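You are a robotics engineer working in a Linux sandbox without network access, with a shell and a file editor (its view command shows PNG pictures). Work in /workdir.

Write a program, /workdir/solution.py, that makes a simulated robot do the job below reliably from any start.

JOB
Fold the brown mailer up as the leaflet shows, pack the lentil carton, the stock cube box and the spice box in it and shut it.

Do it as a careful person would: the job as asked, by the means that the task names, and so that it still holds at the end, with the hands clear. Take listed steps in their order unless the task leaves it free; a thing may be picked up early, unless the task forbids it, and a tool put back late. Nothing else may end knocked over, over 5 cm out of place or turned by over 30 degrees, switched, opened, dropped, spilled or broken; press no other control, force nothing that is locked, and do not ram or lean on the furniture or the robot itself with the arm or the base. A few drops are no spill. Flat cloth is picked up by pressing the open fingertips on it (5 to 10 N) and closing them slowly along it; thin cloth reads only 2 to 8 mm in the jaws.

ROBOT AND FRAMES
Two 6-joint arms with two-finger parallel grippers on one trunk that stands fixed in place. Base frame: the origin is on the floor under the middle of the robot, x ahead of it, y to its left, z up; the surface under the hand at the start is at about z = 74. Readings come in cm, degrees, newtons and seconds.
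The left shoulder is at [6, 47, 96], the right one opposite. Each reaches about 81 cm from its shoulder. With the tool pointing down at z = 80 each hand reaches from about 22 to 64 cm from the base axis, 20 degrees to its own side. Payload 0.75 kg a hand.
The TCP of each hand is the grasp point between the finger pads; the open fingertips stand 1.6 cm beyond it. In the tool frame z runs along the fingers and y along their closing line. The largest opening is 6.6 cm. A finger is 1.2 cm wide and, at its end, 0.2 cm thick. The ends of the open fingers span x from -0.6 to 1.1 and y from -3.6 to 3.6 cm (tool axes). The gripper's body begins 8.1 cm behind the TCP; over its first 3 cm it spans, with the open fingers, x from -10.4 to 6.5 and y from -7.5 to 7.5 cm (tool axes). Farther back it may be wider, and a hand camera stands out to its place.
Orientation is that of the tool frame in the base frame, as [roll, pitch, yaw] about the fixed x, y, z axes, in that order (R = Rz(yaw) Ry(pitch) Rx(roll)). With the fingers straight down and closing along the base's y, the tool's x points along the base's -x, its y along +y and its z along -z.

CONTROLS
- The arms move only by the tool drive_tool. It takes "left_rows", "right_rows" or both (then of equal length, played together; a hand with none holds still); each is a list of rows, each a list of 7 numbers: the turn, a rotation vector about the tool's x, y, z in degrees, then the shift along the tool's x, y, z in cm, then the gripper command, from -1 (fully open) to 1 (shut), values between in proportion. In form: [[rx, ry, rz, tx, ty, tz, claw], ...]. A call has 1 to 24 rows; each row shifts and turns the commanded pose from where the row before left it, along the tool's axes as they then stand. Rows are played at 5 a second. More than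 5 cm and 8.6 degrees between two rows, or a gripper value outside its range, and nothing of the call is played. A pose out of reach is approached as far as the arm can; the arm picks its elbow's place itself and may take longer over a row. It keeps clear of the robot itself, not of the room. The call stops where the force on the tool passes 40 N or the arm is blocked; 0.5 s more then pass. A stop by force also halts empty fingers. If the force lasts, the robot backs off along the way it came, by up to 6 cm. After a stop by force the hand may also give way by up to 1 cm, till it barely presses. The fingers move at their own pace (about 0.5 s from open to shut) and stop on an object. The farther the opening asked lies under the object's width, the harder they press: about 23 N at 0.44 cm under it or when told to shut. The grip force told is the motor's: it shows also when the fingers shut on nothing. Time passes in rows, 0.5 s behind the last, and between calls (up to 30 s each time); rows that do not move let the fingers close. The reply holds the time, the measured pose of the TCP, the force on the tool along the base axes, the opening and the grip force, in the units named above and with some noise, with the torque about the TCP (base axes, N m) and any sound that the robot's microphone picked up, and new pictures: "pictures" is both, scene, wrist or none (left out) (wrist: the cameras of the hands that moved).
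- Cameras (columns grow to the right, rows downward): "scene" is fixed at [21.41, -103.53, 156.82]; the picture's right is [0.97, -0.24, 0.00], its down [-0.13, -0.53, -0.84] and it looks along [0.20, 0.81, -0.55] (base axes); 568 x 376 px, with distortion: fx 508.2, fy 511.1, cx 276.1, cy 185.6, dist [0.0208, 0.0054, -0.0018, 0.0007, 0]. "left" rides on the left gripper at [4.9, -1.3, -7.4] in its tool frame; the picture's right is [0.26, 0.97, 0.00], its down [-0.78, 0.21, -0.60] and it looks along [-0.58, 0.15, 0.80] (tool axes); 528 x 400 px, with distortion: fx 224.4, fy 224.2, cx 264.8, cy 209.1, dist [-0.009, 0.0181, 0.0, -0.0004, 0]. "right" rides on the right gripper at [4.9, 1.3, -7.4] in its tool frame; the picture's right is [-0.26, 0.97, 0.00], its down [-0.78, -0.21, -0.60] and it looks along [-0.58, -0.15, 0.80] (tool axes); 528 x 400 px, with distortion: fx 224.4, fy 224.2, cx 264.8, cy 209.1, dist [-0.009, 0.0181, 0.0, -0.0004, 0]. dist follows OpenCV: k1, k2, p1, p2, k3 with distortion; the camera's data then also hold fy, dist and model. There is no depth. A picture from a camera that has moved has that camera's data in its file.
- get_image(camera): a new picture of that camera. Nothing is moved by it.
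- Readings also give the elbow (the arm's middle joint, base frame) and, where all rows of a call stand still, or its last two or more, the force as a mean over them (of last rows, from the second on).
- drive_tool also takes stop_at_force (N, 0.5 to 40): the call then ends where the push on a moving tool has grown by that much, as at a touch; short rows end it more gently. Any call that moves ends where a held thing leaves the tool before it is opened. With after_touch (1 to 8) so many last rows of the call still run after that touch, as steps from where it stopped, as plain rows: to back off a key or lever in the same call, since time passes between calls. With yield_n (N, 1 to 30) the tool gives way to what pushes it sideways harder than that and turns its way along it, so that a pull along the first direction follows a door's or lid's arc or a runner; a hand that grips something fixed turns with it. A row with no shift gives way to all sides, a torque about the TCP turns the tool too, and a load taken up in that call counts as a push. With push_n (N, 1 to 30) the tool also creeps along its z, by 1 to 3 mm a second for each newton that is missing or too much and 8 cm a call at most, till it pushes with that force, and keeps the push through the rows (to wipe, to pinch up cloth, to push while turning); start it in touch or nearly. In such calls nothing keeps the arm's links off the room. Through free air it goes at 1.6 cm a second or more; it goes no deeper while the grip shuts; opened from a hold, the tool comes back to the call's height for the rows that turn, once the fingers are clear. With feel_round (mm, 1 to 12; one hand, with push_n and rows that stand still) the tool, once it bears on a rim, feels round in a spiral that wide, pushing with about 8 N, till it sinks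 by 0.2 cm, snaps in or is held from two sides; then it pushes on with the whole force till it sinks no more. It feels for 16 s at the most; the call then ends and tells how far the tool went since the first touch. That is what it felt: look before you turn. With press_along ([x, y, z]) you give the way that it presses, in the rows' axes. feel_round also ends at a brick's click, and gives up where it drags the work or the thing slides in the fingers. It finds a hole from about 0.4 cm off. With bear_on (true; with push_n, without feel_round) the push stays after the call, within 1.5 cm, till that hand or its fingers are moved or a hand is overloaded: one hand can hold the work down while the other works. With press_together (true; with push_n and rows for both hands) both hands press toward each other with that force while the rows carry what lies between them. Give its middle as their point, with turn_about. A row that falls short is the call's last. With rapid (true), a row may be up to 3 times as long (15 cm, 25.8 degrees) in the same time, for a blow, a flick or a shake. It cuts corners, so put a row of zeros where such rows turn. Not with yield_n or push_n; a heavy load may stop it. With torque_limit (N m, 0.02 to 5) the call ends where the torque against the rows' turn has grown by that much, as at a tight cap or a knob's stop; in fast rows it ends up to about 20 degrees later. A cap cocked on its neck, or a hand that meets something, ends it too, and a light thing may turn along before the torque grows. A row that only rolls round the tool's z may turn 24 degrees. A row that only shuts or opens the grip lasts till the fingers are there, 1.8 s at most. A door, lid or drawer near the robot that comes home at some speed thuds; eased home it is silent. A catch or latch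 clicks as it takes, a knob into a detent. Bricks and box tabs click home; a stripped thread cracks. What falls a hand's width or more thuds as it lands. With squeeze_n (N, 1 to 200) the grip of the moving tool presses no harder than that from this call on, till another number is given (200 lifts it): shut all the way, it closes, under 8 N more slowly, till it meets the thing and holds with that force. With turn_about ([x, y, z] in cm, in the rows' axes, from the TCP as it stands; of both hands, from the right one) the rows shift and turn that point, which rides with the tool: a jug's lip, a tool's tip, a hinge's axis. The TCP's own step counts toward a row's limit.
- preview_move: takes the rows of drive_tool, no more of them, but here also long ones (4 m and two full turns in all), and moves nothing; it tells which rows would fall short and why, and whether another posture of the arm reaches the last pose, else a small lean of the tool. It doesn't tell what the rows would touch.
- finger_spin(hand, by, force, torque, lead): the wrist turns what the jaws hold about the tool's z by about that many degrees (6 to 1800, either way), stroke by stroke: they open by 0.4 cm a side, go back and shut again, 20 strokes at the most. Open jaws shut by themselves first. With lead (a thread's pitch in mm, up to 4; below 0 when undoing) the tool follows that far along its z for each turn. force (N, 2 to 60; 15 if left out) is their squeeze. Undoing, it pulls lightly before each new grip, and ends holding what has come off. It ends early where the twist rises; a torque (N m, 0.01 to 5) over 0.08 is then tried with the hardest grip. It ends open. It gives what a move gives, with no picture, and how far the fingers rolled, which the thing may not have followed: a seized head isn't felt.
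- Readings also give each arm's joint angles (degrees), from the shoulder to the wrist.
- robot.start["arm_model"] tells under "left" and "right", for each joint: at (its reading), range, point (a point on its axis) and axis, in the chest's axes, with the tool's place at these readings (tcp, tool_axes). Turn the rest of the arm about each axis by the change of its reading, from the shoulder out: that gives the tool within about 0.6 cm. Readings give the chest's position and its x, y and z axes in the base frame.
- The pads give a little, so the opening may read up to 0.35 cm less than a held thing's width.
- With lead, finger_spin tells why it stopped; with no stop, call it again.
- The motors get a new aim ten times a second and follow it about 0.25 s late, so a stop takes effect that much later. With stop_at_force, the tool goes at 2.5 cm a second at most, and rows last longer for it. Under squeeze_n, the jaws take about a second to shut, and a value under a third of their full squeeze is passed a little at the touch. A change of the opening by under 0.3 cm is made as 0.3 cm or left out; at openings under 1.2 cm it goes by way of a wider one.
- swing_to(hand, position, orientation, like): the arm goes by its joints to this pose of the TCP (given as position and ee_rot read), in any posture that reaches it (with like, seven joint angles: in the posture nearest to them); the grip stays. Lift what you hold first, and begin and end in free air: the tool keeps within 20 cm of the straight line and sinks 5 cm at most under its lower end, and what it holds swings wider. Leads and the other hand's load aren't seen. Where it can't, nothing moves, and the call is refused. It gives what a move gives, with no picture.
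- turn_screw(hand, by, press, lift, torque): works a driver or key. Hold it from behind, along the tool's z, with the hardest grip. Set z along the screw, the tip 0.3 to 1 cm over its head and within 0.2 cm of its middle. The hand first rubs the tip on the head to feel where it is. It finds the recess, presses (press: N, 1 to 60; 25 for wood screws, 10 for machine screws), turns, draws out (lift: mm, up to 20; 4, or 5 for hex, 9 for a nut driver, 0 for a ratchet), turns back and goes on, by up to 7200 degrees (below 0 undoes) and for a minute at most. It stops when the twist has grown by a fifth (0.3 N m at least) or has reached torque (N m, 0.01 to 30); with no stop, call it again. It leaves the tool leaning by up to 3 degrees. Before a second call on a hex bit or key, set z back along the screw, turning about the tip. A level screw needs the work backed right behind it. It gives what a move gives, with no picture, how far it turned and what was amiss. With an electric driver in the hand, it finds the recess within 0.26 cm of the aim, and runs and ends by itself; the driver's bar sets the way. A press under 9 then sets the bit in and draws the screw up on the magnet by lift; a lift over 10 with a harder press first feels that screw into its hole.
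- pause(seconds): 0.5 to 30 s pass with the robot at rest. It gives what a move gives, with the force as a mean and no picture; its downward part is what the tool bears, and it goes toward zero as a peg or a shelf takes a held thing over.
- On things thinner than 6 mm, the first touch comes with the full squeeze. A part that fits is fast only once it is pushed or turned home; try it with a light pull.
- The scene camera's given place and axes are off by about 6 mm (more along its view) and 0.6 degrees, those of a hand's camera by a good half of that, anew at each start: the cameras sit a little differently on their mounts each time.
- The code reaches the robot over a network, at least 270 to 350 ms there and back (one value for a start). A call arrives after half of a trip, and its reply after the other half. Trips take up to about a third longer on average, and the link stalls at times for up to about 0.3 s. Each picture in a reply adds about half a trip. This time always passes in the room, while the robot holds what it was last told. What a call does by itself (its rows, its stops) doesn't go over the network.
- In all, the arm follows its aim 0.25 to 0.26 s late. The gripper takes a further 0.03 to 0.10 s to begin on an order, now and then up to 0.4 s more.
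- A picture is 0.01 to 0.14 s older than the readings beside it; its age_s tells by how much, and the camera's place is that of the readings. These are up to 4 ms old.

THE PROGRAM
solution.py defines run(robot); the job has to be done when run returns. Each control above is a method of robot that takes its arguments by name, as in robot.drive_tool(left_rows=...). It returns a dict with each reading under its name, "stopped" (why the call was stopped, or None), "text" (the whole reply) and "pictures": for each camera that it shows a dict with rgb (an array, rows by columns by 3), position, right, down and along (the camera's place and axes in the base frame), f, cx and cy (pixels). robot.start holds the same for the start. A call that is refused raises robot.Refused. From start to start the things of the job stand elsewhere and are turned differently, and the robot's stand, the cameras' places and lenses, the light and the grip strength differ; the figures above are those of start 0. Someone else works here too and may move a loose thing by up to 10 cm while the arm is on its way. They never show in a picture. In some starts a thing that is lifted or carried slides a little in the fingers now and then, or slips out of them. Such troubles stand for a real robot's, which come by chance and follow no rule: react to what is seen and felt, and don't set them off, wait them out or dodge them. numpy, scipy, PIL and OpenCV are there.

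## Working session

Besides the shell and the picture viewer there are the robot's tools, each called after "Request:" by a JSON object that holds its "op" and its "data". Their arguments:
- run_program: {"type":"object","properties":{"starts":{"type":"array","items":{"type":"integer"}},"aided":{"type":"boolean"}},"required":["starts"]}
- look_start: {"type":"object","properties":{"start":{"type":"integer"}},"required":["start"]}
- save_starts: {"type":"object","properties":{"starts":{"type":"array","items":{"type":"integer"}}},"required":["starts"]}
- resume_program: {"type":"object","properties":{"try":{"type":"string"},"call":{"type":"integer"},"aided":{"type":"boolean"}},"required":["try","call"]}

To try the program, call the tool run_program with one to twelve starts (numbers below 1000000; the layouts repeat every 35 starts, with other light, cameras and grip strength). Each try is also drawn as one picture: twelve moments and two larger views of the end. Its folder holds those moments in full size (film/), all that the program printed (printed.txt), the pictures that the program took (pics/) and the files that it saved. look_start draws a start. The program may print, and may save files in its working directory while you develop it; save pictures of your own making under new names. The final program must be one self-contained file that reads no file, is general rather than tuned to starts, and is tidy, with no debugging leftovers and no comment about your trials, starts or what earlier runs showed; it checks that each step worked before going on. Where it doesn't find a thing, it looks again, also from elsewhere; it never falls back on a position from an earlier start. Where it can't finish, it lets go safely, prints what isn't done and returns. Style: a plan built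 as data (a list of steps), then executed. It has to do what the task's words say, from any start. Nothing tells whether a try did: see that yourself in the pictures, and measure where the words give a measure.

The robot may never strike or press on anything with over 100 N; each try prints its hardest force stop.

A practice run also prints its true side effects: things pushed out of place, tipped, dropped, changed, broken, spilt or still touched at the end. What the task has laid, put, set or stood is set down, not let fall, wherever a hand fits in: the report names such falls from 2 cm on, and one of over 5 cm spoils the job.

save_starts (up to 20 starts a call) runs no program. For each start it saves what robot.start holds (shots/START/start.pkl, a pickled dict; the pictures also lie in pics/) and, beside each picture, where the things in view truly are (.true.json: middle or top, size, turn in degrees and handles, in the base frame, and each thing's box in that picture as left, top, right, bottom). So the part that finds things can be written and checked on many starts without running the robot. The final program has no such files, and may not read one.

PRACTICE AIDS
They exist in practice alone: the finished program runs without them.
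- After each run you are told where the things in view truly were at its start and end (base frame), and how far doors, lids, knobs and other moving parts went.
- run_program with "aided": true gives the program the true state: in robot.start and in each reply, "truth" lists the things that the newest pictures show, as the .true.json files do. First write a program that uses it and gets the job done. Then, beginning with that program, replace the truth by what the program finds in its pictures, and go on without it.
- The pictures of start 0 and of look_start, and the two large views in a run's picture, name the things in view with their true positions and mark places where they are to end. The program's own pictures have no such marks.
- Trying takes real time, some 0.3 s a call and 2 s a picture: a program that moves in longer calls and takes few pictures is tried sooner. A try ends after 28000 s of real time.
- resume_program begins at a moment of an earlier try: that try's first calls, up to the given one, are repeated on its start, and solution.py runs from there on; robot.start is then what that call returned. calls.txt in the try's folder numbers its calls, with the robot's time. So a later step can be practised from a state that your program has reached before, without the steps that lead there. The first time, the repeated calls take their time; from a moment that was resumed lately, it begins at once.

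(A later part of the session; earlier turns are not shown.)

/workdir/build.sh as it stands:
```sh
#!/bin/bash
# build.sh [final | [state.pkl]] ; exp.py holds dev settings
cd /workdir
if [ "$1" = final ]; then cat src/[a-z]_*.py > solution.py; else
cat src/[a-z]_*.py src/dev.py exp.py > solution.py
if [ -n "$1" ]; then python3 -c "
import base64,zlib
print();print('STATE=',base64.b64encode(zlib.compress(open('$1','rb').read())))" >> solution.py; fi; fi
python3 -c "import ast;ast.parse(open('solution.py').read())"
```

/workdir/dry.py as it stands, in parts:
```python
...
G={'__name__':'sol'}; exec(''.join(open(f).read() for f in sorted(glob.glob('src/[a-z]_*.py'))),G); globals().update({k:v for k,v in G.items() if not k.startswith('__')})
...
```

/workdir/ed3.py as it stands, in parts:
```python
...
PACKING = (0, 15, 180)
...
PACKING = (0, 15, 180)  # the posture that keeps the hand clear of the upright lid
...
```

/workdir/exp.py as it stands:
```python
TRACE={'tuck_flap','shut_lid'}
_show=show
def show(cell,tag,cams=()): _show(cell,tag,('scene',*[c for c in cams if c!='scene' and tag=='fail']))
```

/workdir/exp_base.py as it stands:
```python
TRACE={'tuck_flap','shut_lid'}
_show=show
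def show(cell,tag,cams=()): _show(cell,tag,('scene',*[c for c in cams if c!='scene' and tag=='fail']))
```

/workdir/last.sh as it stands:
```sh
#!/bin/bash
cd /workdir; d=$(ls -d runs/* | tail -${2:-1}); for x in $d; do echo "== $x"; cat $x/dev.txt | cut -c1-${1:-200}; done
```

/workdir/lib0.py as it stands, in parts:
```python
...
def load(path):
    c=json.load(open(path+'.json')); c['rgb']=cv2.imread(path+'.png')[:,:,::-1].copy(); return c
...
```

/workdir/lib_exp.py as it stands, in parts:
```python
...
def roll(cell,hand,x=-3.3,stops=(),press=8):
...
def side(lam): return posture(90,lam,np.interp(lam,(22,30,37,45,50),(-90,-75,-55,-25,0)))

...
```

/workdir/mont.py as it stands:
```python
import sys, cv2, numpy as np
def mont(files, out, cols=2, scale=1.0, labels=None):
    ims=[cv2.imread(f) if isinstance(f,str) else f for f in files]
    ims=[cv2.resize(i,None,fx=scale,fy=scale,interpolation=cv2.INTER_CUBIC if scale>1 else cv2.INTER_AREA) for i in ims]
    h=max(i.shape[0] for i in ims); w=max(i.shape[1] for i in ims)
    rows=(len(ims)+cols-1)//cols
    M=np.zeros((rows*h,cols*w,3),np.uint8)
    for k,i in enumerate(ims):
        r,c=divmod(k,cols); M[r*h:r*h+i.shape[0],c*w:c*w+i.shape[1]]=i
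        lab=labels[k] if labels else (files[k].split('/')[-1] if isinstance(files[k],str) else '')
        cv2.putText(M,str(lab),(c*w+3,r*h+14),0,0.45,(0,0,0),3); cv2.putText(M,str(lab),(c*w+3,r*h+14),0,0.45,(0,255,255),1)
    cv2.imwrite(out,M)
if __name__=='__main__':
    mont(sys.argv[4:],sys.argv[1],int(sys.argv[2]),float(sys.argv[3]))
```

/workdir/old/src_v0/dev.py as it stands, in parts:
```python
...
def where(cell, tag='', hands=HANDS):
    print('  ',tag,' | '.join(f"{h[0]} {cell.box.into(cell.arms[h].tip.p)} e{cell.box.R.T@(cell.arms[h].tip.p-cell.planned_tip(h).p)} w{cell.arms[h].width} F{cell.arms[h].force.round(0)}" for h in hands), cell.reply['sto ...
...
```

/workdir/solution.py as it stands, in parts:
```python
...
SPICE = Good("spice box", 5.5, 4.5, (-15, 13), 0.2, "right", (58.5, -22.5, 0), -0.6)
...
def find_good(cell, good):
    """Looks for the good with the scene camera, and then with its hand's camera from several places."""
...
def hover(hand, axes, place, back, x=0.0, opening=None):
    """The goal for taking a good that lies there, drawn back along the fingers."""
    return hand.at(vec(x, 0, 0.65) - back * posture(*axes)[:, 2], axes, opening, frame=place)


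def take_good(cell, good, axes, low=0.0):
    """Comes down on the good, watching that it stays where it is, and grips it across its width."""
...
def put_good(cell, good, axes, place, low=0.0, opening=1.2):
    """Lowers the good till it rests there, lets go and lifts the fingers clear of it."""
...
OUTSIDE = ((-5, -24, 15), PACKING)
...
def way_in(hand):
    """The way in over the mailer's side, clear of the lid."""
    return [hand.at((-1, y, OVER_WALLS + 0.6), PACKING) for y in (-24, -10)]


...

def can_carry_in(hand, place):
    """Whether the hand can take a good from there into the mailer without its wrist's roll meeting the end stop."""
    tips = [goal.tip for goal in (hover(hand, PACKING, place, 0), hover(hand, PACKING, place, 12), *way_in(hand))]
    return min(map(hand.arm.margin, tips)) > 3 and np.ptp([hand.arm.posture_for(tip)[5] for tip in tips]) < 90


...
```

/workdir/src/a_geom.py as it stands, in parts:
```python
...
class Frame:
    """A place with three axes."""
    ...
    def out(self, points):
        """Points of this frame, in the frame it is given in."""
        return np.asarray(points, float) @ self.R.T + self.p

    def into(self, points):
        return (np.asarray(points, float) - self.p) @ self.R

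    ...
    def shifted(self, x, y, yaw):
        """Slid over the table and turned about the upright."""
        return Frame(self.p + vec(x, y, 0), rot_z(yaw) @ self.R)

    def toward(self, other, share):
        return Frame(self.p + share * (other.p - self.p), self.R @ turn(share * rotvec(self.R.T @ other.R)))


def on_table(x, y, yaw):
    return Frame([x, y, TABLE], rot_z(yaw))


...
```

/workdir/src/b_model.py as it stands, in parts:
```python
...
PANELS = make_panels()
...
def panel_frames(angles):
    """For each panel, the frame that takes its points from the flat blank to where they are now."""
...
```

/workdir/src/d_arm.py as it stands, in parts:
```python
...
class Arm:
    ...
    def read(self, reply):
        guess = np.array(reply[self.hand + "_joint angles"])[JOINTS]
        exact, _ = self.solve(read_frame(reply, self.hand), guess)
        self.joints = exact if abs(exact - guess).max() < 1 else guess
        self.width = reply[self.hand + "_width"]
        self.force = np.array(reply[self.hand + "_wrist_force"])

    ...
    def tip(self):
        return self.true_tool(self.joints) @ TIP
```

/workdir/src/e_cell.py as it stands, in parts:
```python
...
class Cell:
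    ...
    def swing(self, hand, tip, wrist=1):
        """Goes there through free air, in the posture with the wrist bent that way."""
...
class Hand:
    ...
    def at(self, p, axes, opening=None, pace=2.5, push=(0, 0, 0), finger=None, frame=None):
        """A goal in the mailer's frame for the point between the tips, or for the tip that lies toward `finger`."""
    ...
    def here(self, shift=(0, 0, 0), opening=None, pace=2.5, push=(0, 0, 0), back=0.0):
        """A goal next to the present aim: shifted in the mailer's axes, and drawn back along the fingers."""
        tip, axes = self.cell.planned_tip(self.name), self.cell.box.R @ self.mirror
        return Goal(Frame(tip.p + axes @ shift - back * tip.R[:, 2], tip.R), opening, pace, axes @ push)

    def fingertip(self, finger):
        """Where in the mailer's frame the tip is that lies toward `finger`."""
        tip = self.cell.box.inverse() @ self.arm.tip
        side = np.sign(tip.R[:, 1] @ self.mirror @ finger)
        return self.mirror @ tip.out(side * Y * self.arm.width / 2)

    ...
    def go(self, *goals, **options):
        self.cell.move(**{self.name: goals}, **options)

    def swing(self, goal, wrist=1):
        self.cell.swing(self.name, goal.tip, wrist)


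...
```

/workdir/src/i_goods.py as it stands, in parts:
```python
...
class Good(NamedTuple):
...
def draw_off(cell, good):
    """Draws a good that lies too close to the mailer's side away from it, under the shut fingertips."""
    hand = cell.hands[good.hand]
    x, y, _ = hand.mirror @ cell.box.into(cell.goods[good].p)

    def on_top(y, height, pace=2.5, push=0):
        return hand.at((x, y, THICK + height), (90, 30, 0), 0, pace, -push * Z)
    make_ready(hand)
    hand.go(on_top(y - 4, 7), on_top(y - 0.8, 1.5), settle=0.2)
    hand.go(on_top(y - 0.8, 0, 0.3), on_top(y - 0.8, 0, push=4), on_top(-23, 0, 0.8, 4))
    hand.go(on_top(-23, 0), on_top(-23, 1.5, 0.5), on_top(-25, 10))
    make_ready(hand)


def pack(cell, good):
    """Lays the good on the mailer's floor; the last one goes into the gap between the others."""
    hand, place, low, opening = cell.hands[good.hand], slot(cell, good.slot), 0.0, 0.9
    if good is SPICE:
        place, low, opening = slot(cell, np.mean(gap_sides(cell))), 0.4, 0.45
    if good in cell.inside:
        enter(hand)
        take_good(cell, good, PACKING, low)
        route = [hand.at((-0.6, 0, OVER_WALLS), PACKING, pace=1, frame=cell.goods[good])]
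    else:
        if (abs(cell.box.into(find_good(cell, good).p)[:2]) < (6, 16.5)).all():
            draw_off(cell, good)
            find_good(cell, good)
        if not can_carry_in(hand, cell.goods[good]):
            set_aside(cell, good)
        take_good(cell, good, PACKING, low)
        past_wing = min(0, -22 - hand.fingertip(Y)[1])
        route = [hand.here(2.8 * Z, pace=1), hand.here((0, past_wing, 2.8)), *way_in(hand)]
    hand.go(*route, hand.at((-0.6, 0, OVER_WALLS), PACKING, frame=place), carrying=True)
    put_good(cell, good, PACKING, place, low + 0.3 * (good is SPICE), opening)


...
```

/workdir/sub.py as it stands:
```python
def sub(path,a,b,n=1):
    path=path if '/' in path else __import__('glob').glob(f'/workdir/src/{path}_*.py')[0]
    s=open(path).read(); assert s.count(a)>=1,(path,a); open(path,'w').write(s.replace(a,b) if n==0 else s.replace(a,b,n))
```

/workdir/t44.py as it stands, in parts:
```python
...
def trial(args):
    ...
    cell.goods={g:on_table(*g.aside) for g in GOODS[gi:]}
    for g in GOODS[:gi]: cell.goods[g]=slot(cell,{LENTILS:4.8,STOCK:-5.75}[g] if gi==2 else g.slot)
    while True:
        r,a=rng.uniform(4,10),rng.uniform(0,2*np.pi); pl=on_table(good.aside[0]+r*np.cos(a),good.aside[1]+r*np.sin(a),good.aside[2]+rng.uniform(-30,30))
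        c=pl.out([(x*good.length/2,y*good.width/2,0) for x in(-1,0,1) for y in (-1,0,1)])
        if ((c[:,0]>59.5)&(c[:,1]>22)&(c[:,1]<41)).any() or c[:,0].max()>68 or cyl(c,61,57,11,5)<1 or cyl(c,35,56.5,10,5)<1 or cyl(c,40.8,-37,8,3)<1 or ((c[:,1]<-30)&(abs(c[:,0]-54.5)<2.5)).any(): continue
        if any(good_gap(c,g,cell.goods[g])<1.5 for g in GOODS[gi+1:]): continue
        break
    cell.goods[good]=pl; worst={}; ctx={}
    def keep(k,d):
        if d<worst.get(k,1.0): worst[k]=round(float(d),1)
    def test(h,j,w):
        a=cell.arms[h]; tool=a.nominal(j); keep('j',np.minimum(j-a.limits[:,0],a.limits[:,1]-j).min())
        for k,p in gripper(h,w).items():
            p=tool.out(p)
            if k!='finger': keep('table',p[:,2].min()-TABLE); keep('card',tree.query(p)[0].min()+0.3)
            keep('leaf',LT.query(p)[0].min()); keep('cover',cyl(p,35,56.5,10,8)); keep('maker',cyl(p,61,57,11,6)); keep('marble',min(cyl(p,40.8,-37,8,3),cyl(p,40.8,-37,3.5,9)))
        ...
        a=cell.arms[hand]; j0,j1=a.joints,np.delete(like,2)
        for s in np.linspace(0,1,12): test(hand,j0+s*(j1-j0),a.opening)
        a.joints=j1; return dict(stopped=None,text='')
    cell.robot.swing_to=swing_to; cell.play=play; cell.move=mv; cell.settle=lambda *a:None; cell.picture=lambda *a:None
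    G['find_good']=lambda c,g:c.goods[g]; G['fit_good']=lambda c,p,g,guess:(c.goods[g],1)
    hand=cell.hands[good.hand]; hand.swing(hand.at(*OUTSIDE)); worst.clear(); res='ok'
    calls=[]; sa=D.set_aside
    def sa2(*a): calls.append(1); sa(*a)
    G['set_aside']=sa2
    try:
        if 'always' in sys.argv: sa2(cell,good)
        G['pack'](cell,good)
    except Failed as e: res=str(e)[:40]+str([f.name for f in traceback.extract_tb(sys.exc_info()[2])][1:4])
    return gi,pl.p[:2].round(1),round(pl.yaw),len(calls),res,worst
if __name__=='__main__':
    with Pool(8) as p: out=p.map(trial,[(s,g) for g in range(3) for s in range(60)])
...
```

```bash
cd /workdir; python3 - <<'E'
from sub import sub
sub('i','''        if (abs(cell.box.into(find_good(cell, good).p)[:2]) < (6, 16.5)).all():
''','''        if abs(cell.box.into(find_good(cell, good).p)[1]) < 17:
''')
sub('i','''on_top(-23, 0, 0.8, 4))
    hand.go(on_top(-23, 0), on_top(-23, 1.5, 0.5), on_top(-25, 10))''','''on_top(-24, 0, 0.8, 4))
    hand.go(on_top(-24, 0), on_top(-24, 1.5, 0.5), on_top(-24, 12))''')
sub('i','''def can_carry_in(hand, place):
    """Whether the hand can take a good from there into the mailer without its wrist's roll meeting the end stop."""
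    tips = [goal.tip for goal in (hover(hand, PACKING, place, 0), hover(hand, PACKING, place, 12), *way_in(hand))]
''','''def way_from(hand, place):
    """The way into the mailer for a good that lies there: up, out past the lid's wing, and in over the side."""
    box = hand.cell.box
    outward = hand.mirror @ Y * min(0, -24 - (hand.mirror @ box.into(place.p))[1])
    lifted = [hand.at((0, 0, 3.45), PACKING, pace=pace, frame=Frame(place.p + box.R @ shift, place.R))
              for shift, pace in ((0 * Y, 1), (outward, 2.5))]
    return lifted + way_in(hand)


def can_carry_in(hand, place):
    """Whether the hand can take a good from there into the mailer without its wrist's roll meeting the end stop."""
    tips = [goal.tip for goal in (hover(hand, PACKING, place, 0), hover(hand, PACKING, place, 12),
                                  *way_from(hand, place))]
''')
sub('i','''        past_wing = min(0, -22 - hand.fingertip(Y)[1])
        route = [hand.here(2.8 * Z, pace=1), hand.here((0, past_wing, 2.8)), *way_in(hand)]
''','''        route = way_from(hand, cell.goods[good])
''')
s=open('t44.py').read()
s=s.replace("    G['set_aside']=sa2\n","""    G['set_aside']=sa2
    def dr(c,g):
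        D.draw_off(c,g); q=c.box.into(c.goods[g].p); c.goods[g]=Frame(c.box.out([q[0],np.sign(q[1])*23.2,q[2]]),c.goods[g].R); calls.append(1); calls.append(1)
    G['draw_off']=dr
""").replace("worst[k]=round(float(d),1)","worst[k]=round(float(d),1); where[k]=[f.name+str(f.lineno) for f in traceback.extract_stack() if f.filename=='<string>' and f.name not in('go','move','play','both','swing','command')][-1:]").replace("worst={}; ctx={}","worst={}; ctx={}; where={}").replace("res,worst\n","res,worst,{k:where[k] for k in worst}\n")
s=s.replace("    cell.goods[good]=pl;","    if 'wall' in sys.argv: pl=cell.box.shifted(rng.uniform(-5,5),(1 if good.hand=='left' else -1)*rng.uniform(12.8,17),rng.uniform(-10,10))\n    cell.goods[good]=pl;")
open('t44.py','w').write(s)
E
python3 t44.py v; python3 t44.py v wall | cut -c1-170 | awk 'NR<70'
```

```text
lentil carton fail 0 aside 18 touch 5 of 60
   [44.7 43.4] 20 0 ok {'cover': 0.0} {'cover': ['take_good1205']}
   [46.5 42.5] 0 0 ok {'cover': 0.0} {'cover': ['take_good1206']}
   [46.8 45.5] 3 0 ok {'cover': 0.0} {'cover': ['take_good1199']}
   [47.1 44. ] 5 0 ok {'cover': 0.0} {'cover': ['take_good1206']}
   [47.1 45.5] -7 1 ok {'cover': 0.0} {'cover': ['take_good1206']}
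stock cube box fail 0 aside 5 touch 7 of 60
   [49.3 31.1] -16 1 ok {'leaf': 0.2} {'leaf': ['take_good1197']}
   [51.1 30.3] -16 1 ok {'leaf': 0.2} {'leaf': ['take_good1197']}
   [51.4 32.8] -16 1 ok {'leaf': 0.2} {'leaf': ['take_good1197']}
   [52.8 35.5] -15 1 ok {'leaf': 0.1} {'leaf': ['set_aside1242']}
   [53.1 20.1] 35 0 ok {'card': 0.4} {'card': ['pack1358']}
   [55.  35.8] -20 1 ok {'leaf': 0.2} {'leaf': ['take_good1197']}
   [58.3 18.3] -15 0 ok {'leaf': 0.4} {'leaf': ['pack1358']}
spice box fail 1 aside 33 touch 0 of 60
   [ 63.3 -14.8] 3 0 the right hand cannot reach [ 63.3 -17.7['pack', 'dr', 'draw_off'] {} {}
lentil carton fail 0 aside 120 touch 2 of 60
   [43.2 14.5] 7 2 ok {'card': 0.3} {'card': ['draw_off1336']}
   [43.3 14.1] -6 2 ok {'card': 0.4} {'card': ['draw_off1335']}
stock cube box fail 0 aside 120 touch 2 of 60
   [43.1 16. ] -6 2 ok {'card': 0.4} {'card': ['draw_off1336']}
   [43.2 14.5] 7 2 ok {'card': 0.3} {'card': ['draw_off1336']}
spice box fail 0 aside 120 touch 35 of 60
   [ 37.2 -15.9] 3 2 ok {'marble': 0.3} {'marble': ['draw_off1336']}
   [ 37.2 -12.7] -2 2 ok {'marble': 0.4} {'marble': ['draw_off1337']}
   [ 37.2 -11.8] -6 2 ok {'marble': 0.4} {'marble': ['draw_off1337']}
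   [ 37.3 -12.6] -7 2 ok {'marble': 0.3} {'marble': ['draw_off1336']}
   [ 37.5 -14.7] 0 2 ok {'marble': 0.2} {'marble': ['draw_off1337']}
   [ 37.7 -12.3] 9 2 ok {'marble': 0.0} {'marble': ['draw_off1336']}
   [ 38.  -15.8] 8 2 ok {'marble': 0.0} {'marble': ['draw_off1336']}
   [ 38.3 -13.2] 2 2 ok {'marble': 0.0} {'marble': ['draw_off1336']}
   [ 38.6 -14.2] 1 2 ok {'marble': 0.0} {'marble': ['draw_off1336']}
   [ 38.6 -14.3] -3 2 ok {'marble': 0.0} {'marble': ['draw_off1336']}
   [ 38.7 -13.5] -9 2 ok {'marble': 0.0} {'marble': ['draw_off1336']}
   [ 39.3 -12.2] -1 2 ok {'marble': 0.0} {'marble': ['draw_off1336']}
   [ 39.3 -12.2] -1 2 ok {'marble': 0.0} {'marble': ['draw_off1336']}
   [ 39.4 -15.1] 7 2 ok {'marble': 0.0} {'marble': ['draw_off1336']}
   [ 39.6 -13.3] 2 2 ok {'marble': 0.0} {'marble': ['draw_off1336']}
   [ 39.7 -14.6] -10 2 ok {'marble': 0.0} {'marble': ['draw_off1336']}
   [ 39.8 -15.7] -9 2 ok {'marble': 0.0} {'marble': ['draw_off1336']}
   [ 39.9 -14.2] 0 2 ok {'marble': 0.0} {'marble': ['draw_off1336']}
   [ 40.  -13.7] 10 2 ok {'marble': 0.0} {'marble': ['draw_off1336']}
   [ 40.  -13.8] 6 2 ok {'marble': 0.0} {'marble': ['draw_off1336']}
   [ 40.4 -14.5] 7 2 ok {'marble': 0.0} {'marble': ['draw_off1336']}
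   [ 40.5 -12.2] 10 2 ok {'marble': 0.0} {'marble': ['draw_off1336']}
   [ 40.6 -15.2] 1 2 ok {'marble': 0.0} {'marble': ['draw_off1336']}
   [ 41.3 -14.8] 8 2 ok {'marble': 0.0} {'marble': ['draw_off1336']}
   [ 41.4 -15.5] -2 2 ok {'marble': 0.0} {'marble': ['draw_off1336']}
   [ 41.4 -12. ] 5 2 ok {'marble': 0.0} {'marble': ['draw_off1336']}
   [ 41.6 -13.9] 6 2 ok {'marble': 0.0} {'marble': ['draw_off1336']}
   [ 41.8 -13.5] 1 2 ok {'marble': 0.0} {'marble': ['draw_off1336']}
   [ 42.1 -14.5] 1 2 ok {'marble': 0.0} {'marble': ['draw_off1336']}
   [ 42.3 -15.8] 1 2 ok {'marble': 0.0} {'marble': ['draw_off1336']}
   [ 42.8 -12.2] 3 2 ok {'card': 0.7, 'marble': 0.0} {'card': ['draw_off1336'], 'marble': ['draw_off1336']}
   [ 43.  -12.2] -10 2 ok {'card': 0.5, 'marble': 0.0} {'card': ['draw_off1335'], 'marble': ['draw_off1336']}
   [ 43.2 -12.5] 7 2 ok {'card': 0.4, 'marble': 0.0} {'card': ['draw_off1336'], 'marble': ['draw_off1336']}
   [ 43.2 -12.8] 3 2 ok {'card': 0.4, 'marble': 0.0} {'card': ['draw_off1336'], 'marble': ['draw_off1336']}
   [ 43.3 -12.1] -6 2 ok {'card': 0.4, 'marble': 0.0} {'card': ['draw_off1336'], 'marble': ['draw_off1336']}
```

```bash
cd /workdir; python3 - <<'E'
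from sub import sub
sub('i','''        if abs(cell.box.into(find_good(cell, good).p)[1]) < 17:
''','''        if (abs(cell.box.into(find_good(cell, good).p)[:2]) < (21, 17)).all():
''')
sub('i','''THICK + height), (90, 30, 0), 0,''','''THICK + height), (90, 14, 0), 0,''')
E
python3 t44.py v | tail -4; python3 t44.py v wall | cut -c1-170 | awk 'NR<50'
```

```text
   [55.  35.8] -20 1 ok {'leaf': 0.2} {'leaf': ['take_good1197']}
   [58.3 18.3] -15 0 ok {'leaf': 0.4} {'leaf': ['pack1358']}
spice box fail 0 aside 32 touch 1 of 60
   [ 63.3 -14.8] 3 1 ok {'card': 0.4} {'card': ['take_good1197']}
lentil carton fail 0 aside 120 touch 4 of 60
   [39.3 14.2] -1 2 ok {'card': 0.4} {'card': ['draw_off1336']}
   [41.9 13.8] -6 2 ok {'card': 0.4} {'card': ['draw_off1336']}
   [43.2 14.5] 7 2 ok {'card': 0.3} {'card': ['draw_off1336']}
   [43.3 14.1] -6 2 ok {'card': 0.4} {'card': ['draw_off1335']}
stock cube box fail 0 aside 120 touch 3 of 60
   [41.9 13.8] -6 2 ok {'card': 0.4} {'card': ['draw_off1336']}
   [43.1 16. ] -6 2 ok {'card': 0.4} {'card': ['draw_off1336']}
   [43.2 14.5] 7 2 ok {'card': 0.3} {'card': ['draw_off1336']}
spice box fail 0 aside 120 touch 5 of 60
   [ 39.3 -12.2] -1 2 ok {'card': 0.4} {'card': ['draw_off1336']}
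   [ 39.3 -12.2] -1 2 ok {'card': 0.4} {'card': ['draw_off1336']}
   [ 43.2 -12.5] 7 2 ok {'card': 0.3} {'card': ['draw_off1336']}
   [ 43.2 -12.8] 3 2 ok {'card': 0.4} {'card': ['draw_off1336']}
   [ 43.3 -12.1] -6 2 ok {'card': 0.4} {'card': ['draw_off1335']}
```

```bash
cd /workdir; python3 - <<'E'
from sub import sub
sub('i','''THICK + height), (90, 14, 0), 0,''','''THICK + height), (90, 38 + y, 0), 0,''')
sub('i','''    """Draws a good that lies too close to the mailer's side away from it, under the shut fingertips."""''','''    """Draws a good away from the mailer's side under the shut fingertips, leaning the more the closer to the lid."""''')
E
python3 t44.py v | tail -3; python3 t44.py v wall | cut -c1-170 | awk 'NR<50'; grep -E "^2[0-3] " runs/089_start1028/dev.txt runs/089_start1013/dev.txt runs/078_start140/dev.txt
```

```text
   [58.3 18.3] -15 0 ok {'leaf': 0.4} {'leaf': ['pack1358']}
spice box fail 0 aside 32 touch 1 of 60
   [ 63.3 -14.8] 3 1 ok {'card': 0.4} {'card': ['take_good1197']}
lentil carton fail 0 aside 120 touch 2 of 60
   [43.2 14.5] 7 2 ok {'card': 0.3} {'card': ['draw_off1336']}
   [43.3 14.1] -6 2 ok {'card': 0.4} {'card': ['draw_off1335']}
stock cube box fail 0 aside 120 touch 2 of 60
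   [43.1 16. ] -6 2 ok {'card': 0.4} {'card': ['draw_off1336']}
   [43.2 14.5] 7 2 ok {'card': 0.3} {'card': ['draw_off1336']}
spice box fail 0 aside 120 touch 3 of 60
   [ 43.2 -12.5] 7 2 ok {'card': 0.3} {'card': ['draw_off1336']}
   [ 43.2 -12.8] 3 2 ok {'card': 0.3} {'card': ['draw_off1336']}
   [ 43.3 -12.1] -6 2 ok {'card': 0.4} {'card': ['draw_off1336']}
runs/089_start1028/dev.txt:20 pack the lentil carton #432
runs/089_start1028/dev.txt:21 pack the stock cube box #456
runs/089_start1028/dev.txt:22 make room between them #477
runs/089_start1028/dev.txt:23 pack the spice box #503
runs/089_start1013/dev.txt:20 pack the lentil carton #411
runs/089_start1013/dev.txt:21 pack the stock cube box #437
runs/089_start1013/dev.txt:22 make room between them #468
runs/089_start1013/dev.txt:23 pack the spice box #488
runs/078_start140/dev.txt:20 pack the lentil carton #433
runs/078_start140/dev.txt:21 pack the stock cube box #463
runs/078_start140/dev.txt:22 make room between them #496
runs/078_start140/dev.txt:23 pack the spice box #519
```

```bash
cd /workdir; cat exp_base.py > exp.py; cat >> exp.py <<'E'
LAST=24
def displace(cell,good,x,y,yaw):
    hand=cell.hands[good.hand]; find_good(cell,good); take_good(cell,good,PACKING); p=on_table(x,y,yaw)
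    hand.go(hand.here(2.8*Z,pace=1),hand.at((0,0,3.4),PACKING,frame=p),carrying=True); put_good(cell,good,PACKING,p)
    hand.go(hover(hand,PACKING,p,13)); hand.swing(hand.at(*OUTSIDE))
def HOOK(cell):
    displace(cell,SPICE,51.4,-19.4,0); TRACE.update({'pack','split'})
_way_from=way_from; USED=[]
def way_from(hand,place):
    w=_way_from(hand,place)
    if hand.holds and not USED: USED.append(1); return [w[0],w[0]._replace(tip=w[0].tip.toward(w[2].tip,0.25),pace=2.5),w[0]._replace(tip=w[0].tip.toward(w[2].tip,0.5),pace=2.5),*w[2:]]
    return w
E
./build.sh runs/089_start1028/state_23.pkl
```

```text
(no output)
```

Request:
{"op": "resume_program", "data": {"try": "089_start1028", "call": 503, "aided": true}}

```text
start 1028: the program ran to its end; ended at 1200 s after 106 calls; force stops 0; side effects: none; picture: runs/092_start1028/film.png
truly, at the start (base frame, cm): brown mailer middle [29.5, -2.7, 74.1], turned -66.0 degrees; lentil carton middle [40.3, 29.2, 74.9], turned -92.0 degrees; brown mailer inside top [29.9, -2.5, 74.3], turned -66.0 degrees; stock cube box middle [62.0, 10.6, 74.9], turned -76.0 degrees; spice box middle [48.1, -25.2, 74.9], turned -70.0 degrees; brown mailer right outer wall middle [34.8, -14.3, 74.1], turned to -0.0 degrees (shut 90.0, open 0.0); brown mailer right wall top middle [36.1, -17.3, 74.1], turned to 0.0 degrees (shut 90.0, open 0.0); brown mailer right front ear middle [26.6, -17.3, 74.1], turned to -0.0 degrees (shut 90.0, open 0.0); brown mailer right inner wall middle [37.4, -20.2, 74.1], turned to 0.0 degrees (shut 90.0, open 0.0); brown mailer right back ear middle [42.4, -10.2, 74.1], turned to 0.0 degrees (shut 90.0, open 0.0); brown mailer front wall middle [21.5, -6.3, 74.1], turned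 to 0.0 degrees (shut 90.0, open 0.0); brown mailer back wall middle [37.6, 0.9, 74.1], turned to -0.0 degrees (shut 90.0, open 0.0); brown mailer right lid wing middle [50.0, -5.4, 74.1], turned to 0.0 degrees (shut 90.0, open 0.0); brown mailer left outer wall middle [24.3, 8.9, 74.1], turned to -0.0 degrees (shut 90.0, open 0.0); brown mailer left wall top middle [23.0, 11.9, 74.1], turned to 0.0 degrees (shut 90.0, open 0.0); brown mailer left back ear middle [32.5, 11.9, 74.1], turned to 0.0 degrees (shut 90.0, open 0.0)
truly, at the end (base frame, cm): brown mailer middle [37.6, 1.8, 74.1], turned -93.0 degrees; lentil carton middle [38.9, 6.3, 75.2], turned -94.0 degrees; brown mailer inside top [38.0, 1.8, 74.3], turned -93.0 degrees; stock cube box middle [39.2, -3.0, 75.2], turned -94.0 degrees; spice box middle [38.7, 1.6, 75.2], turned -94.0 degrees; brown mailer left wall top middle [38.1, 11.3, 80.0], turned to 85.8 degrees (shut 90.0, open 0.0); brown mailer left lid wing middle [44.2, 12.3, 85.8], turned to 1.1 degrees (shut 90.0, open 0.0); brown mailer left front ear middle [34.8, 11.5, 76.9], turned to 89.7 degrees (shut 90.0, open 0.0); brown mailer left outer wall middle [38.1, 11.6, 77.1], turned to 89.5 degrees (shut 90.0, open 0.0); brown mailer left inner wall middle [38.0, 10.9, 77.1], turned to 93.4 degrees (shut 90.0, open 0.0); brown mailer left back ear middle [41.4, 11.1, 76.9], turned to 89.6 degrees (shut 90.0, open 0.0); brown mailer right lid wing middle [43.2, -9.3, 85.8], turned to -1.4 degrees (shut 90.0, open 0.0); brown mailer right wall top middle [37.1, -7.7, 80.0], turned to 85.3 degrees (shut 90.0, open 0.0); brown mailer right front ear middle [33.8, -7.5, 76.9], turned to 89.5 degrees (shut 90.0, open 0.0); brown mailer right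 outer wall middle [37.0, -8.0, 77.1], turned to 89.5 degrees (shut 90.0, open 0.0); brown mailer right inner wall middle [37.1, -7.3, 77.2], turned to 94.0 degrees (shut 90.0, open 0.0)
truly, parts that move: brown mailer right outer wall turns from 90 (shut) to 0 (open) degrees: -0 at the start, -0.2 to 90.5 on the way, 89.5 at the end; brown mailer right wall top turns from 90 (shut) to 0 (open) degrees: 0 at the start, 0 to 98.8 on the way, 85.3 at the end; brown mailer right front ear turns from 90 (shut) to 0 (open) degrees: -0 at the start, -36.4 to 160.1 on the way, 89.5 at the end; brown mailer right inner wall turns from 90 (shut) to 0 (open) degrees: 0 at the start, 0 to 107.1 on the way, 94 at the end; brown mailer right back ear turns from 90 (shut) to 0 (open) degrees: 0 at the start, -13.1 to 162.7 on the way, 89.5 at the end; brown mailer front wall turns from 90 (shut) to 0 (open) degrees: 0 at the start, 0 to 148.3 on the way, 89.6 at the end; brown mailer back wall turns from 90 (shut) to 0 (open) degrees: -0 at the start, -0 to 147.4 on the way, 89.4 at the end; brown mailer right lid wing turns from 90 (shut) to 0 (open) degrees: 0 at the start, -6.7 to 4.7 on the way, -1.4 at the end
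done
```

```bash
cd /workdir; ./last.sh 210
```

```text
== runs/092_start1028
  spice s [ 59.  -22.3] 10 s0.53 err [ 0.6 -0.1] 10
  spice r [ 58.3 -22.6] -1 s0.60 err [-0.1 -0.3] -1
  spice r [ 58.3 -22.6] -1 s0.63 err [-0.1 -0.4] -1
  spice r [ 58.4 -22.7] -0 s0.61 err [ 0.  -0.5] -0
23 pack the spice box #525
  try
  spice s [34.5  8. ] 8 s0.00 err [-16.7  27.1] 8
  spice r [ 51.  -19.5] -0 s0.35 err [-0.1 -0.3] -0
  spice r [ 51.1 -19.5] 6 s0.04 err [-0.  -0.3] 6
  spice r [ 51.  -19.2] 0 s0.50 err [-0.1 -0.1] 0
   [pack1356] [-1.4  0.2] -1.2 t0 Lt=86 Li=94 Rt=81 Ri=98 | r [ 10.8 -20.2   7.5] e[ 0.  -0.   0.1] w6.57 F[-5. -3.  2.]
  spice r [ 51.1 -19.5] 0 s0.63 err [-0.  -0.3] 0
   [pack1356] [-1.4  0.2] -1.2 t0 Lt=86 Li=94 Rt=81 Ri=98 | r [ 12.  -20.4   2.9] e[-0.  -0.  -0.2] w6.57 F[ 7.  4. -4.]
  spice r [ 51.1 -19.5] 0 s0.61 err [ 0.  -0.3] 0
   [pack1356] [-1.4  0.2] -1.2 t0 Lt=86 Li=94 Rt=81 Ri=98 | r [ 12.3 -20.3   2.6] e[0.  0.  0.1] w5.78 F[-6. -4.  3.]
   [pack1356] [-1.4  0.2] -1.2 t0 Lt=86 Li=94 Rt=81 Ri=98 | r [ 12.8 -20.2   1.1] e[0.  0.1 0. ] w5.78 F[-5. -4.  2.]
   [pack1356] [-1.4  0.2] -1.2 t0 Lt=86 Li=94 Rt=81 Ri=98 | r [ 13.  -20.2   1.1] e[0.2 0.1 0.1] w4.41 F[-5. -2.  4.]
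   [pack1358] [-1.4  0.2] -1.2 t0 Lt=86 Li=94 Rt=81 Ri=98 | r [ 12.9 -20.2   3.4] e[ 0.2  0.1 -0.1] w4.41 F[ 3.  3. -5.]
   [pack1358] [-1.4  0.2] -1.2 t0 Lt=86 Li=94 Rt=81 Ri=98 | r [  9.4 -21.2   4.8] e[ 0.   0.  -0.2] w4.41 F[ 7.  5. -4.]
   [pack1358] [-1.4  0.2] -1.2 t0 Lt=86 Li=94 Rt=81 Ri=98 | r [  5.9 -22.2   6.3] e[ 0.1 -0.  -0.2] w4.41 F[ 6.  5. -4.]
   [pack1358] [-1.4  0.2] -1.2 t0 Lt=86 Li=94 Rt=81 Ri=98 | r [ -1.  -24.    9.4] e[ 0.   0.  -0.2] w4.41 F[ 5.  4. -4.]
   [pack1358] [-1.4  0.2] -1.2 t0 Lt=86 Rt=81 Ri=98 | r [-1.1 -9.9  9.5] e[-0.1  0.1 -0.1] w4.41 F[-4. -6.  1.]
   [pack1358] [-1.4  0.2] -1.2 t0 Lt=86 Rt=81 Ri=98 | r [-0.3 -0.8  9.1] e[-0.1 -0.  -0.2] w4.41 F[-5. -8.  0.]
   [pack1359] [-1.4  0.2] -1.2 t0 Lt=86 Li=94 Rt=81 Ri=98 | r [ 0.5 -0.8  4. ] e[ 0.1 -0.   0.1] w4.41 F[-1. -1. -4.]
   [pack1359] [-1.4  0.2] -1.2 t0 Lt=86 Li=94 Rt=81 Ri=98 | r [ 0.3 -0.7  2.1] e[-0.1  0.1 -0.1] w4.41 F[0. 1. 2.]
   [pack1359] [-1.4  0.2] -1.2 t0 Li=94 Rt=81 Ri=98 | r [ 0.3 -0.8  1.5] e[-0.1 -0.  -0. ] w4.41 F[-1.  1.  6.]
   [pack1359] [-1.4  0.2] -1.2 t0 Li=94 Rt=81 Ri=98 | r [ 0.3 -0.8  1.5] e[-0.1 -0.  -0.1] w4.98 F[-0. -0.  3.]
   [pack1359] [-1.4  0.2] -1.2 t0 Lt=86 Li=94 Rt=81 Ri=98 | r [ 0.4 -0.8  4. ] e[-0.   0.  -0.1] w4.98 F[ 2.  4. -4.]
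   [pack1359] [-1.4  0.2] -1.2 t0 Lt=86 Rt=81 Ri=98 | r [ 0.4 -0.8 10.6] e[-0.  -0.  -0.1] w4.98 F[ 2.  2. -5.]
  lenti r [39.1  6.3] -2 s0.56 in [1.1 5.1] 1 err [0.  0.1] 1
  stock r [39.4 -5.2] -2 s0.71 in [ 2.  -6.4] 1 err [ 0.2 -0.2] -0
  spice r [39.2  0.3] -2 s0.66 in [ 1.4 -0.9] 1 err [ 0.2 -0.1] 0
  inside q[0.97] err [ 0.1 -0.2] 0.1 le 2.5..7.7 st -8.8..-4.1 sp -3.2..1.4
24 make room for the wings #576
  try
  lenti r [39.3  6. ] -4 s0.61 in [1.2 4.8] -0 err [0.2 0. ] 0
  stock r [39.5 -3.5] -4 s0.78 in [ 1.9 -4.7] -1 err [ 0.2 -0.2] 0
  spice r [39.1  1.1] -3 s0.60 in [ 1.3 -0.1] -0 err [ 0.3 -0.1] 1
  inside q[0.97] err [ 0.1 -0.2] -0.2 le 2.3..7.3 st -6.9..-2.4 sp -2.3..2.2
end #609
done
```

```bash
cd /workdir; ls runs/092_start1028/pics | grep png | tr '\n' ' '; grep -n "" runs/092_start1028/moves.txt | head -20 | cut -c1-150
```

```text
563_scene.png 565_right.png 568_right.png 570_right.png 585_scene.png 587_right.png 589_right.png 591_right.png 594_scene.png 595_right.png 599_scene.png 600_right.png 602_scene.png 604_scene.png 606_scene.png 608_scene.png 610_scene.png 612_scene.png 614_scene.png 616_scene.png 618_scene.png 622_scene.png 624_scene.png 626_scene.png 628_scene.png 630_scene.png 632_scene.png 634_right.png 668_right.png 1:#508 take_good:1199 r [ 18.3 -23.2   7.4] e[ 0.1 -0.1 -0. ] r0 w6.57 F[-8. -5.  2.]
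2:#510 take_good:1199 r [ 19.5 -23.2   2.9] e[ 0.1  0.  -0.2] r0 w6.57 F[-7. -5.  3.]
3:#516 take_good:1205 r [ 19.7 -23.3   2.7] e[ 0.1 -0.   0.1] r0 w5.78 F[0. 1. 2.]
4:#517 take_good:1206 r [ 20.1 -23.3   0.6] e[ 0. -0. -0.] r0 w5.78 F[-6. -4.  2.]
5:#518 take_good:1207 r [ 20.4 -23.2   0.7] e[0.3 0.  0. ] r1 w4.41 F[-4. -1.  1.]
6:#519 displace:2140 r [ 13.  -20.2   3.1] e[-0.1 -0.  -0.3] r0 w4.41 F[ 8.  6. -5.]
7:#520 put_good:1219 r [ 13.  -20.2   2.9] e[-0.1  0.  -0.1] r0 w4.41 F[-1. -0.  2.]
8:#521 put_good:1220 r [ 12.9 -20.2   0.7] e[-0.1 -0.   0.1] r0 w4.41 F[-7. -5.  8.]
9:#522 put_good:1221 r [ 12.9 -20.2   0.3] e[-0.1  0.  -0.2] r0 w5.7 F[-3. -2.  3.]
10:#523 put_good:1223 r [ 13.2 -20.1   9.6] e[ 0.1  0.1 -0.1] r0 w5.7 F[ 1.  1. -6.]
11:#524 displace:2141 r [  9.8 -20.2  13.2] e[ 0.1  0.1 -0. ] r0 w5.7 F[ 7.  5. -3.]
12:#534 take_good:1199 r [ 10.8 -20.2   7.5] e[ 0.  -0.   0.1] r0 w6.57 F[-5. -4.  2.]
13:#539 take_good:1199 r [ 12.  -20.4   2.9] e[-0.  -0.  -0.2] r0 w6.57 F[ 7.  4. -4.]
14:#542 take_good:1205 r [ 12.3 -20.3   2.6] e[0.  0.  0.1] r0 w5.78 F[-5. -5.  3.]
15:#544 take_good:1206 r [ 12.8 -20.2   1.1] e[0.  0.1 0. ] r0 w5.78 F[-5. -4.  2.]
16:#546 take_good:1207 r [ 13.  -20.2   1.1] e[0.2 0.1 0.1] r0 w4.41 F[-5. -2.  4.]
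17:#548 pack:1358 r [ 12.9 -20.2   3.4] e[ 0.2  0.1 -0.1] r0 w4.41 F[ 3.  3. -5.]
18:#550 pack:1358 r [  9.4 -21.2   4.8] e[ 0.   0.  -0.2] r0 w4.41 F[ 7.  5. -4.]
19:#552 pack:1358 r [  5.9 -22.2   6.3] e[ 0.1 -0.  -0.2] r0 w4.41 F[ 6.  5. -4.]
20:#554 pack:1358 r [ -1.  -24.    9.4] e[ 0.   0.  -0.2] r0 w4.41 F[ 5.  4. -4.]
```

```bash
cd /workdir; A=runs/092_start1028/pics; B=runs/091_start1038/pics; python3 mont.py /tmp/m.png 4 0.85 $A/563_scene.png $A/585_scene.png $A/587_right.png $A/589_right.png $A/591_right.png $A/594_scene.png $A/595_right.png $A/600_right.png $A/608_scene.png $A/610_scene.png $B/568_right.png $B/575_right.png; python3 - <<'E'
import pickle,numpy as np
L=pickle.load(open('/workdir/runs/092_start1028/log.pkl','rb'))
for l in L[:14]:
    m=l['truth'].get('brown mailer'); print(l['n'],l['cam'],l['by'],m and (m['centre'],m['yaw']))
E
```

```text
504 scene find_good ([37.5, 1.8, 74.1], -93.0)
506 right find_good ([37.5, 1.8, 74.1], -93.0)
509 right take_good ([37.5, 1.8, 74.1], -93.0)
511 right take_good ([37.5, 1.8, 74.1], -93.0)
526 scene find_good ([37.5, 1.8, 74.1], -93.0)
528 right find_good ([37.5, 1.8, 74.1], -93.0)
530 right find_good ([37.5, 1.8, 74.1], -93.0)
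532 right find_good ([37.5, 1.8, 74.1], -93.0)
535 scene show ([37.5, 1.8, 74.1], -93.0)
536 right take_good ([37.5, 1.8, 74.1], -93.0)
540 scene show ([37.5, 1.8, 74.1], -93.0)
541 right take_good ([37.5, 1.8, 74.1], -93.0)
543 scene show ([37.5, 1.8, 74.1], -93.0)
545 scene show ([37.5, 1.8, 74.1], -93.0)
```

View /tmp/m.png

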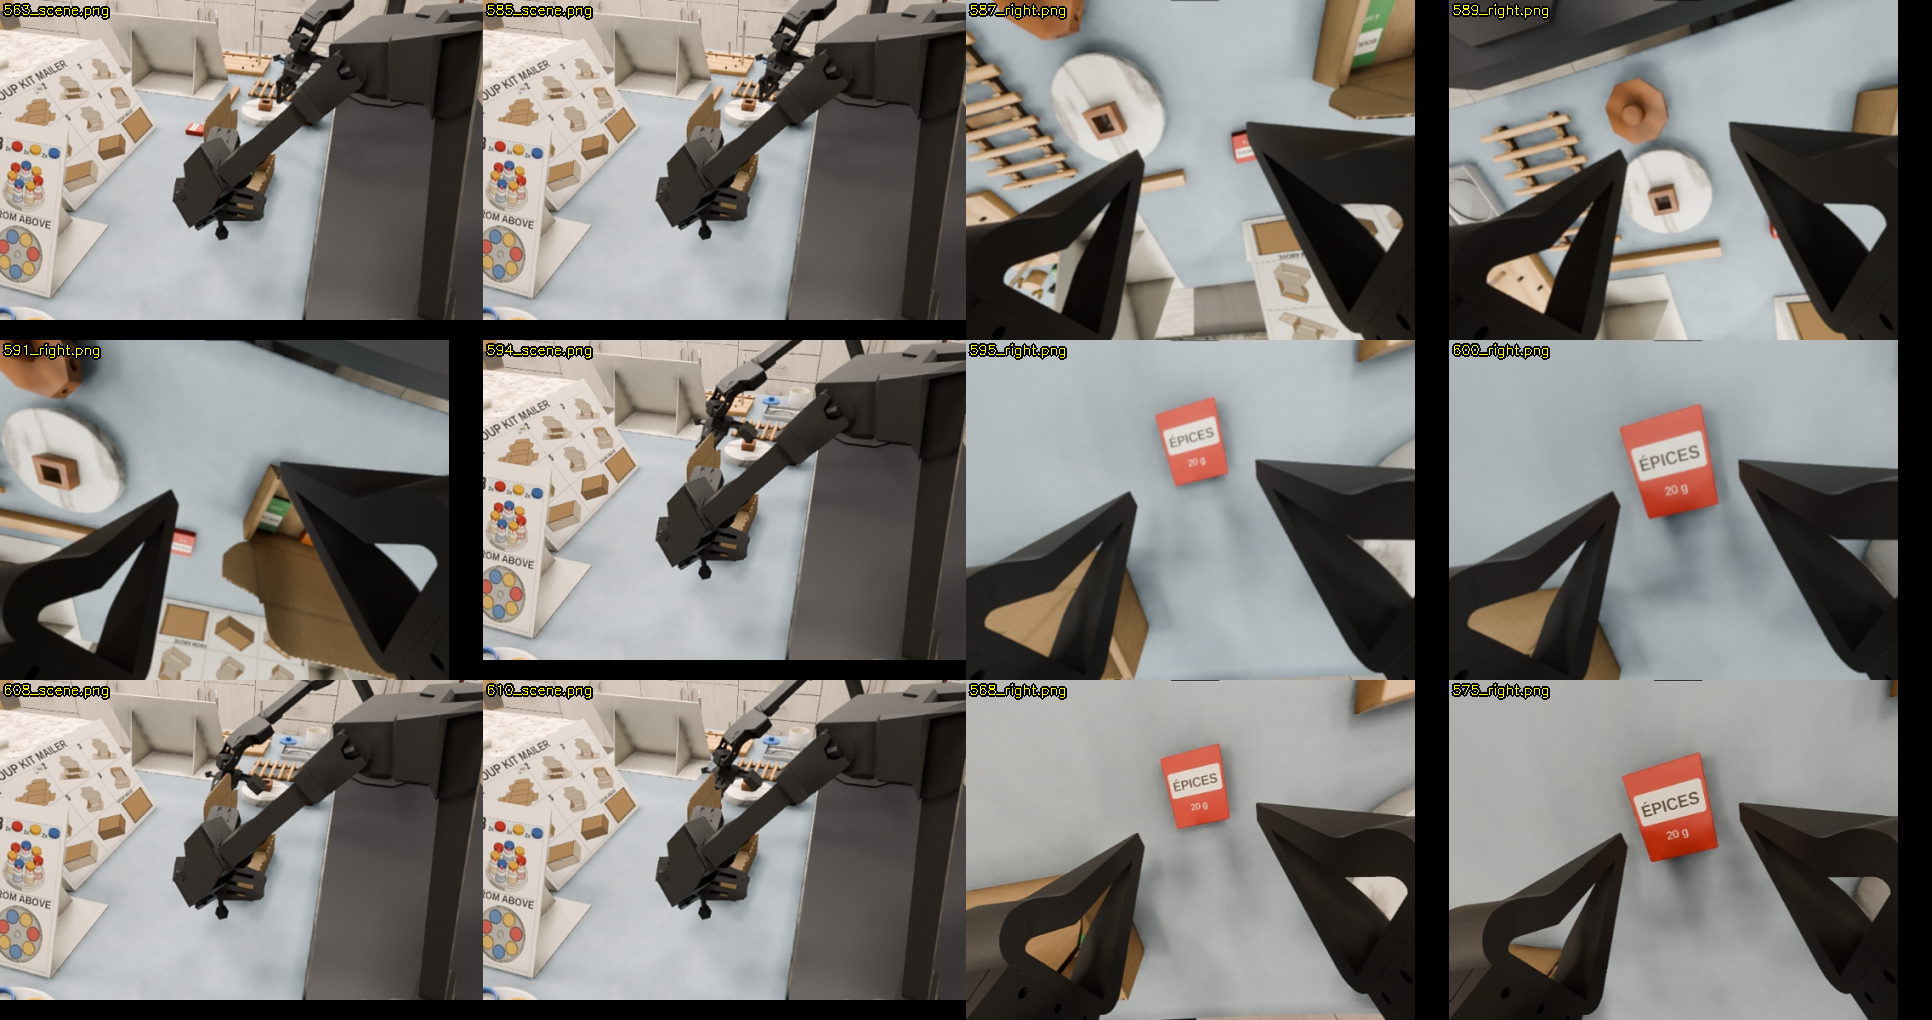

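```bash
cd /workdir; python3 - <<'E'
import json,numpy as np,cv2
from dry import *
out=[]
ang={n:90 for n in PANELS if n.endswith(("front","back","ear","outer","top","inner"))}; ang['lid']=0
for n,sp in (('549',(58.6,-22.8)),('554',(51.4,-19.4)),('568',(51.4,-19.4)),('575',(51.4,-19.4)),('561',None),('587',None)):
    f=f'runs/091_start1038/pics/{n}_right'; d=json.load(open(f+'.json')); im=cv2.imread(f+'.png')
    R=np.array([d['right'],d['down'],d['along']]).T; p=np.array(d['position'])
    def pr(P):
        q=(np.array(P)-p)@R; z=np.maximum(q[:,2:],0.5); return (q[:,:2]/z*d['f']+(d['cx'],d['cy']))
    fr=panel_frames(ang); box=on_table(38.5,1,0)
    for k in PANELS:
        if k in('lid','flap','right wing','right outer','back','front','left outer'):
            P=box.out(fr[k].out(np.c_[PANELS[k][3],np.full(len(PANELS[k][3]),.15)]))
            P=np.concatenate([np.linspace(a,b,20) for a,b in zip(P,np.roll(P,-1,0))]); P=P[((P-p)@R)[:,2]>1]
            for u in pr(P): 
                if abs(u).max()<2000: cv2.circle(im,tuple(u.astype(int)),1,(255,0,0),-1)
    if sp: cv2.polylines(im,[pr(on_table(*sp,0).out([(x*2.75,y*2.25,1.8) for x,y in((-1,-1),(-1,1),(1,1),(1,-1))])).astype(np.int32)],True,(0,255,0),1)
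    print(n,p.round(1)); out.append(im)
cv2.imwrite('/tmp/m.png',np.vstack([np.hstack(out[:3]),np.hstack(out[3:])]))
E
```

```text
549 [ 58.  -22.9  91.1]
554 [ 59.3 -23.   86.8]
568 [ 51.2 -19.3  91.1]
575 [ 52.3 -19.8  86.7]
561 [39.4  0.5 95. ]
587 [39.1  0.3 94.9]
```

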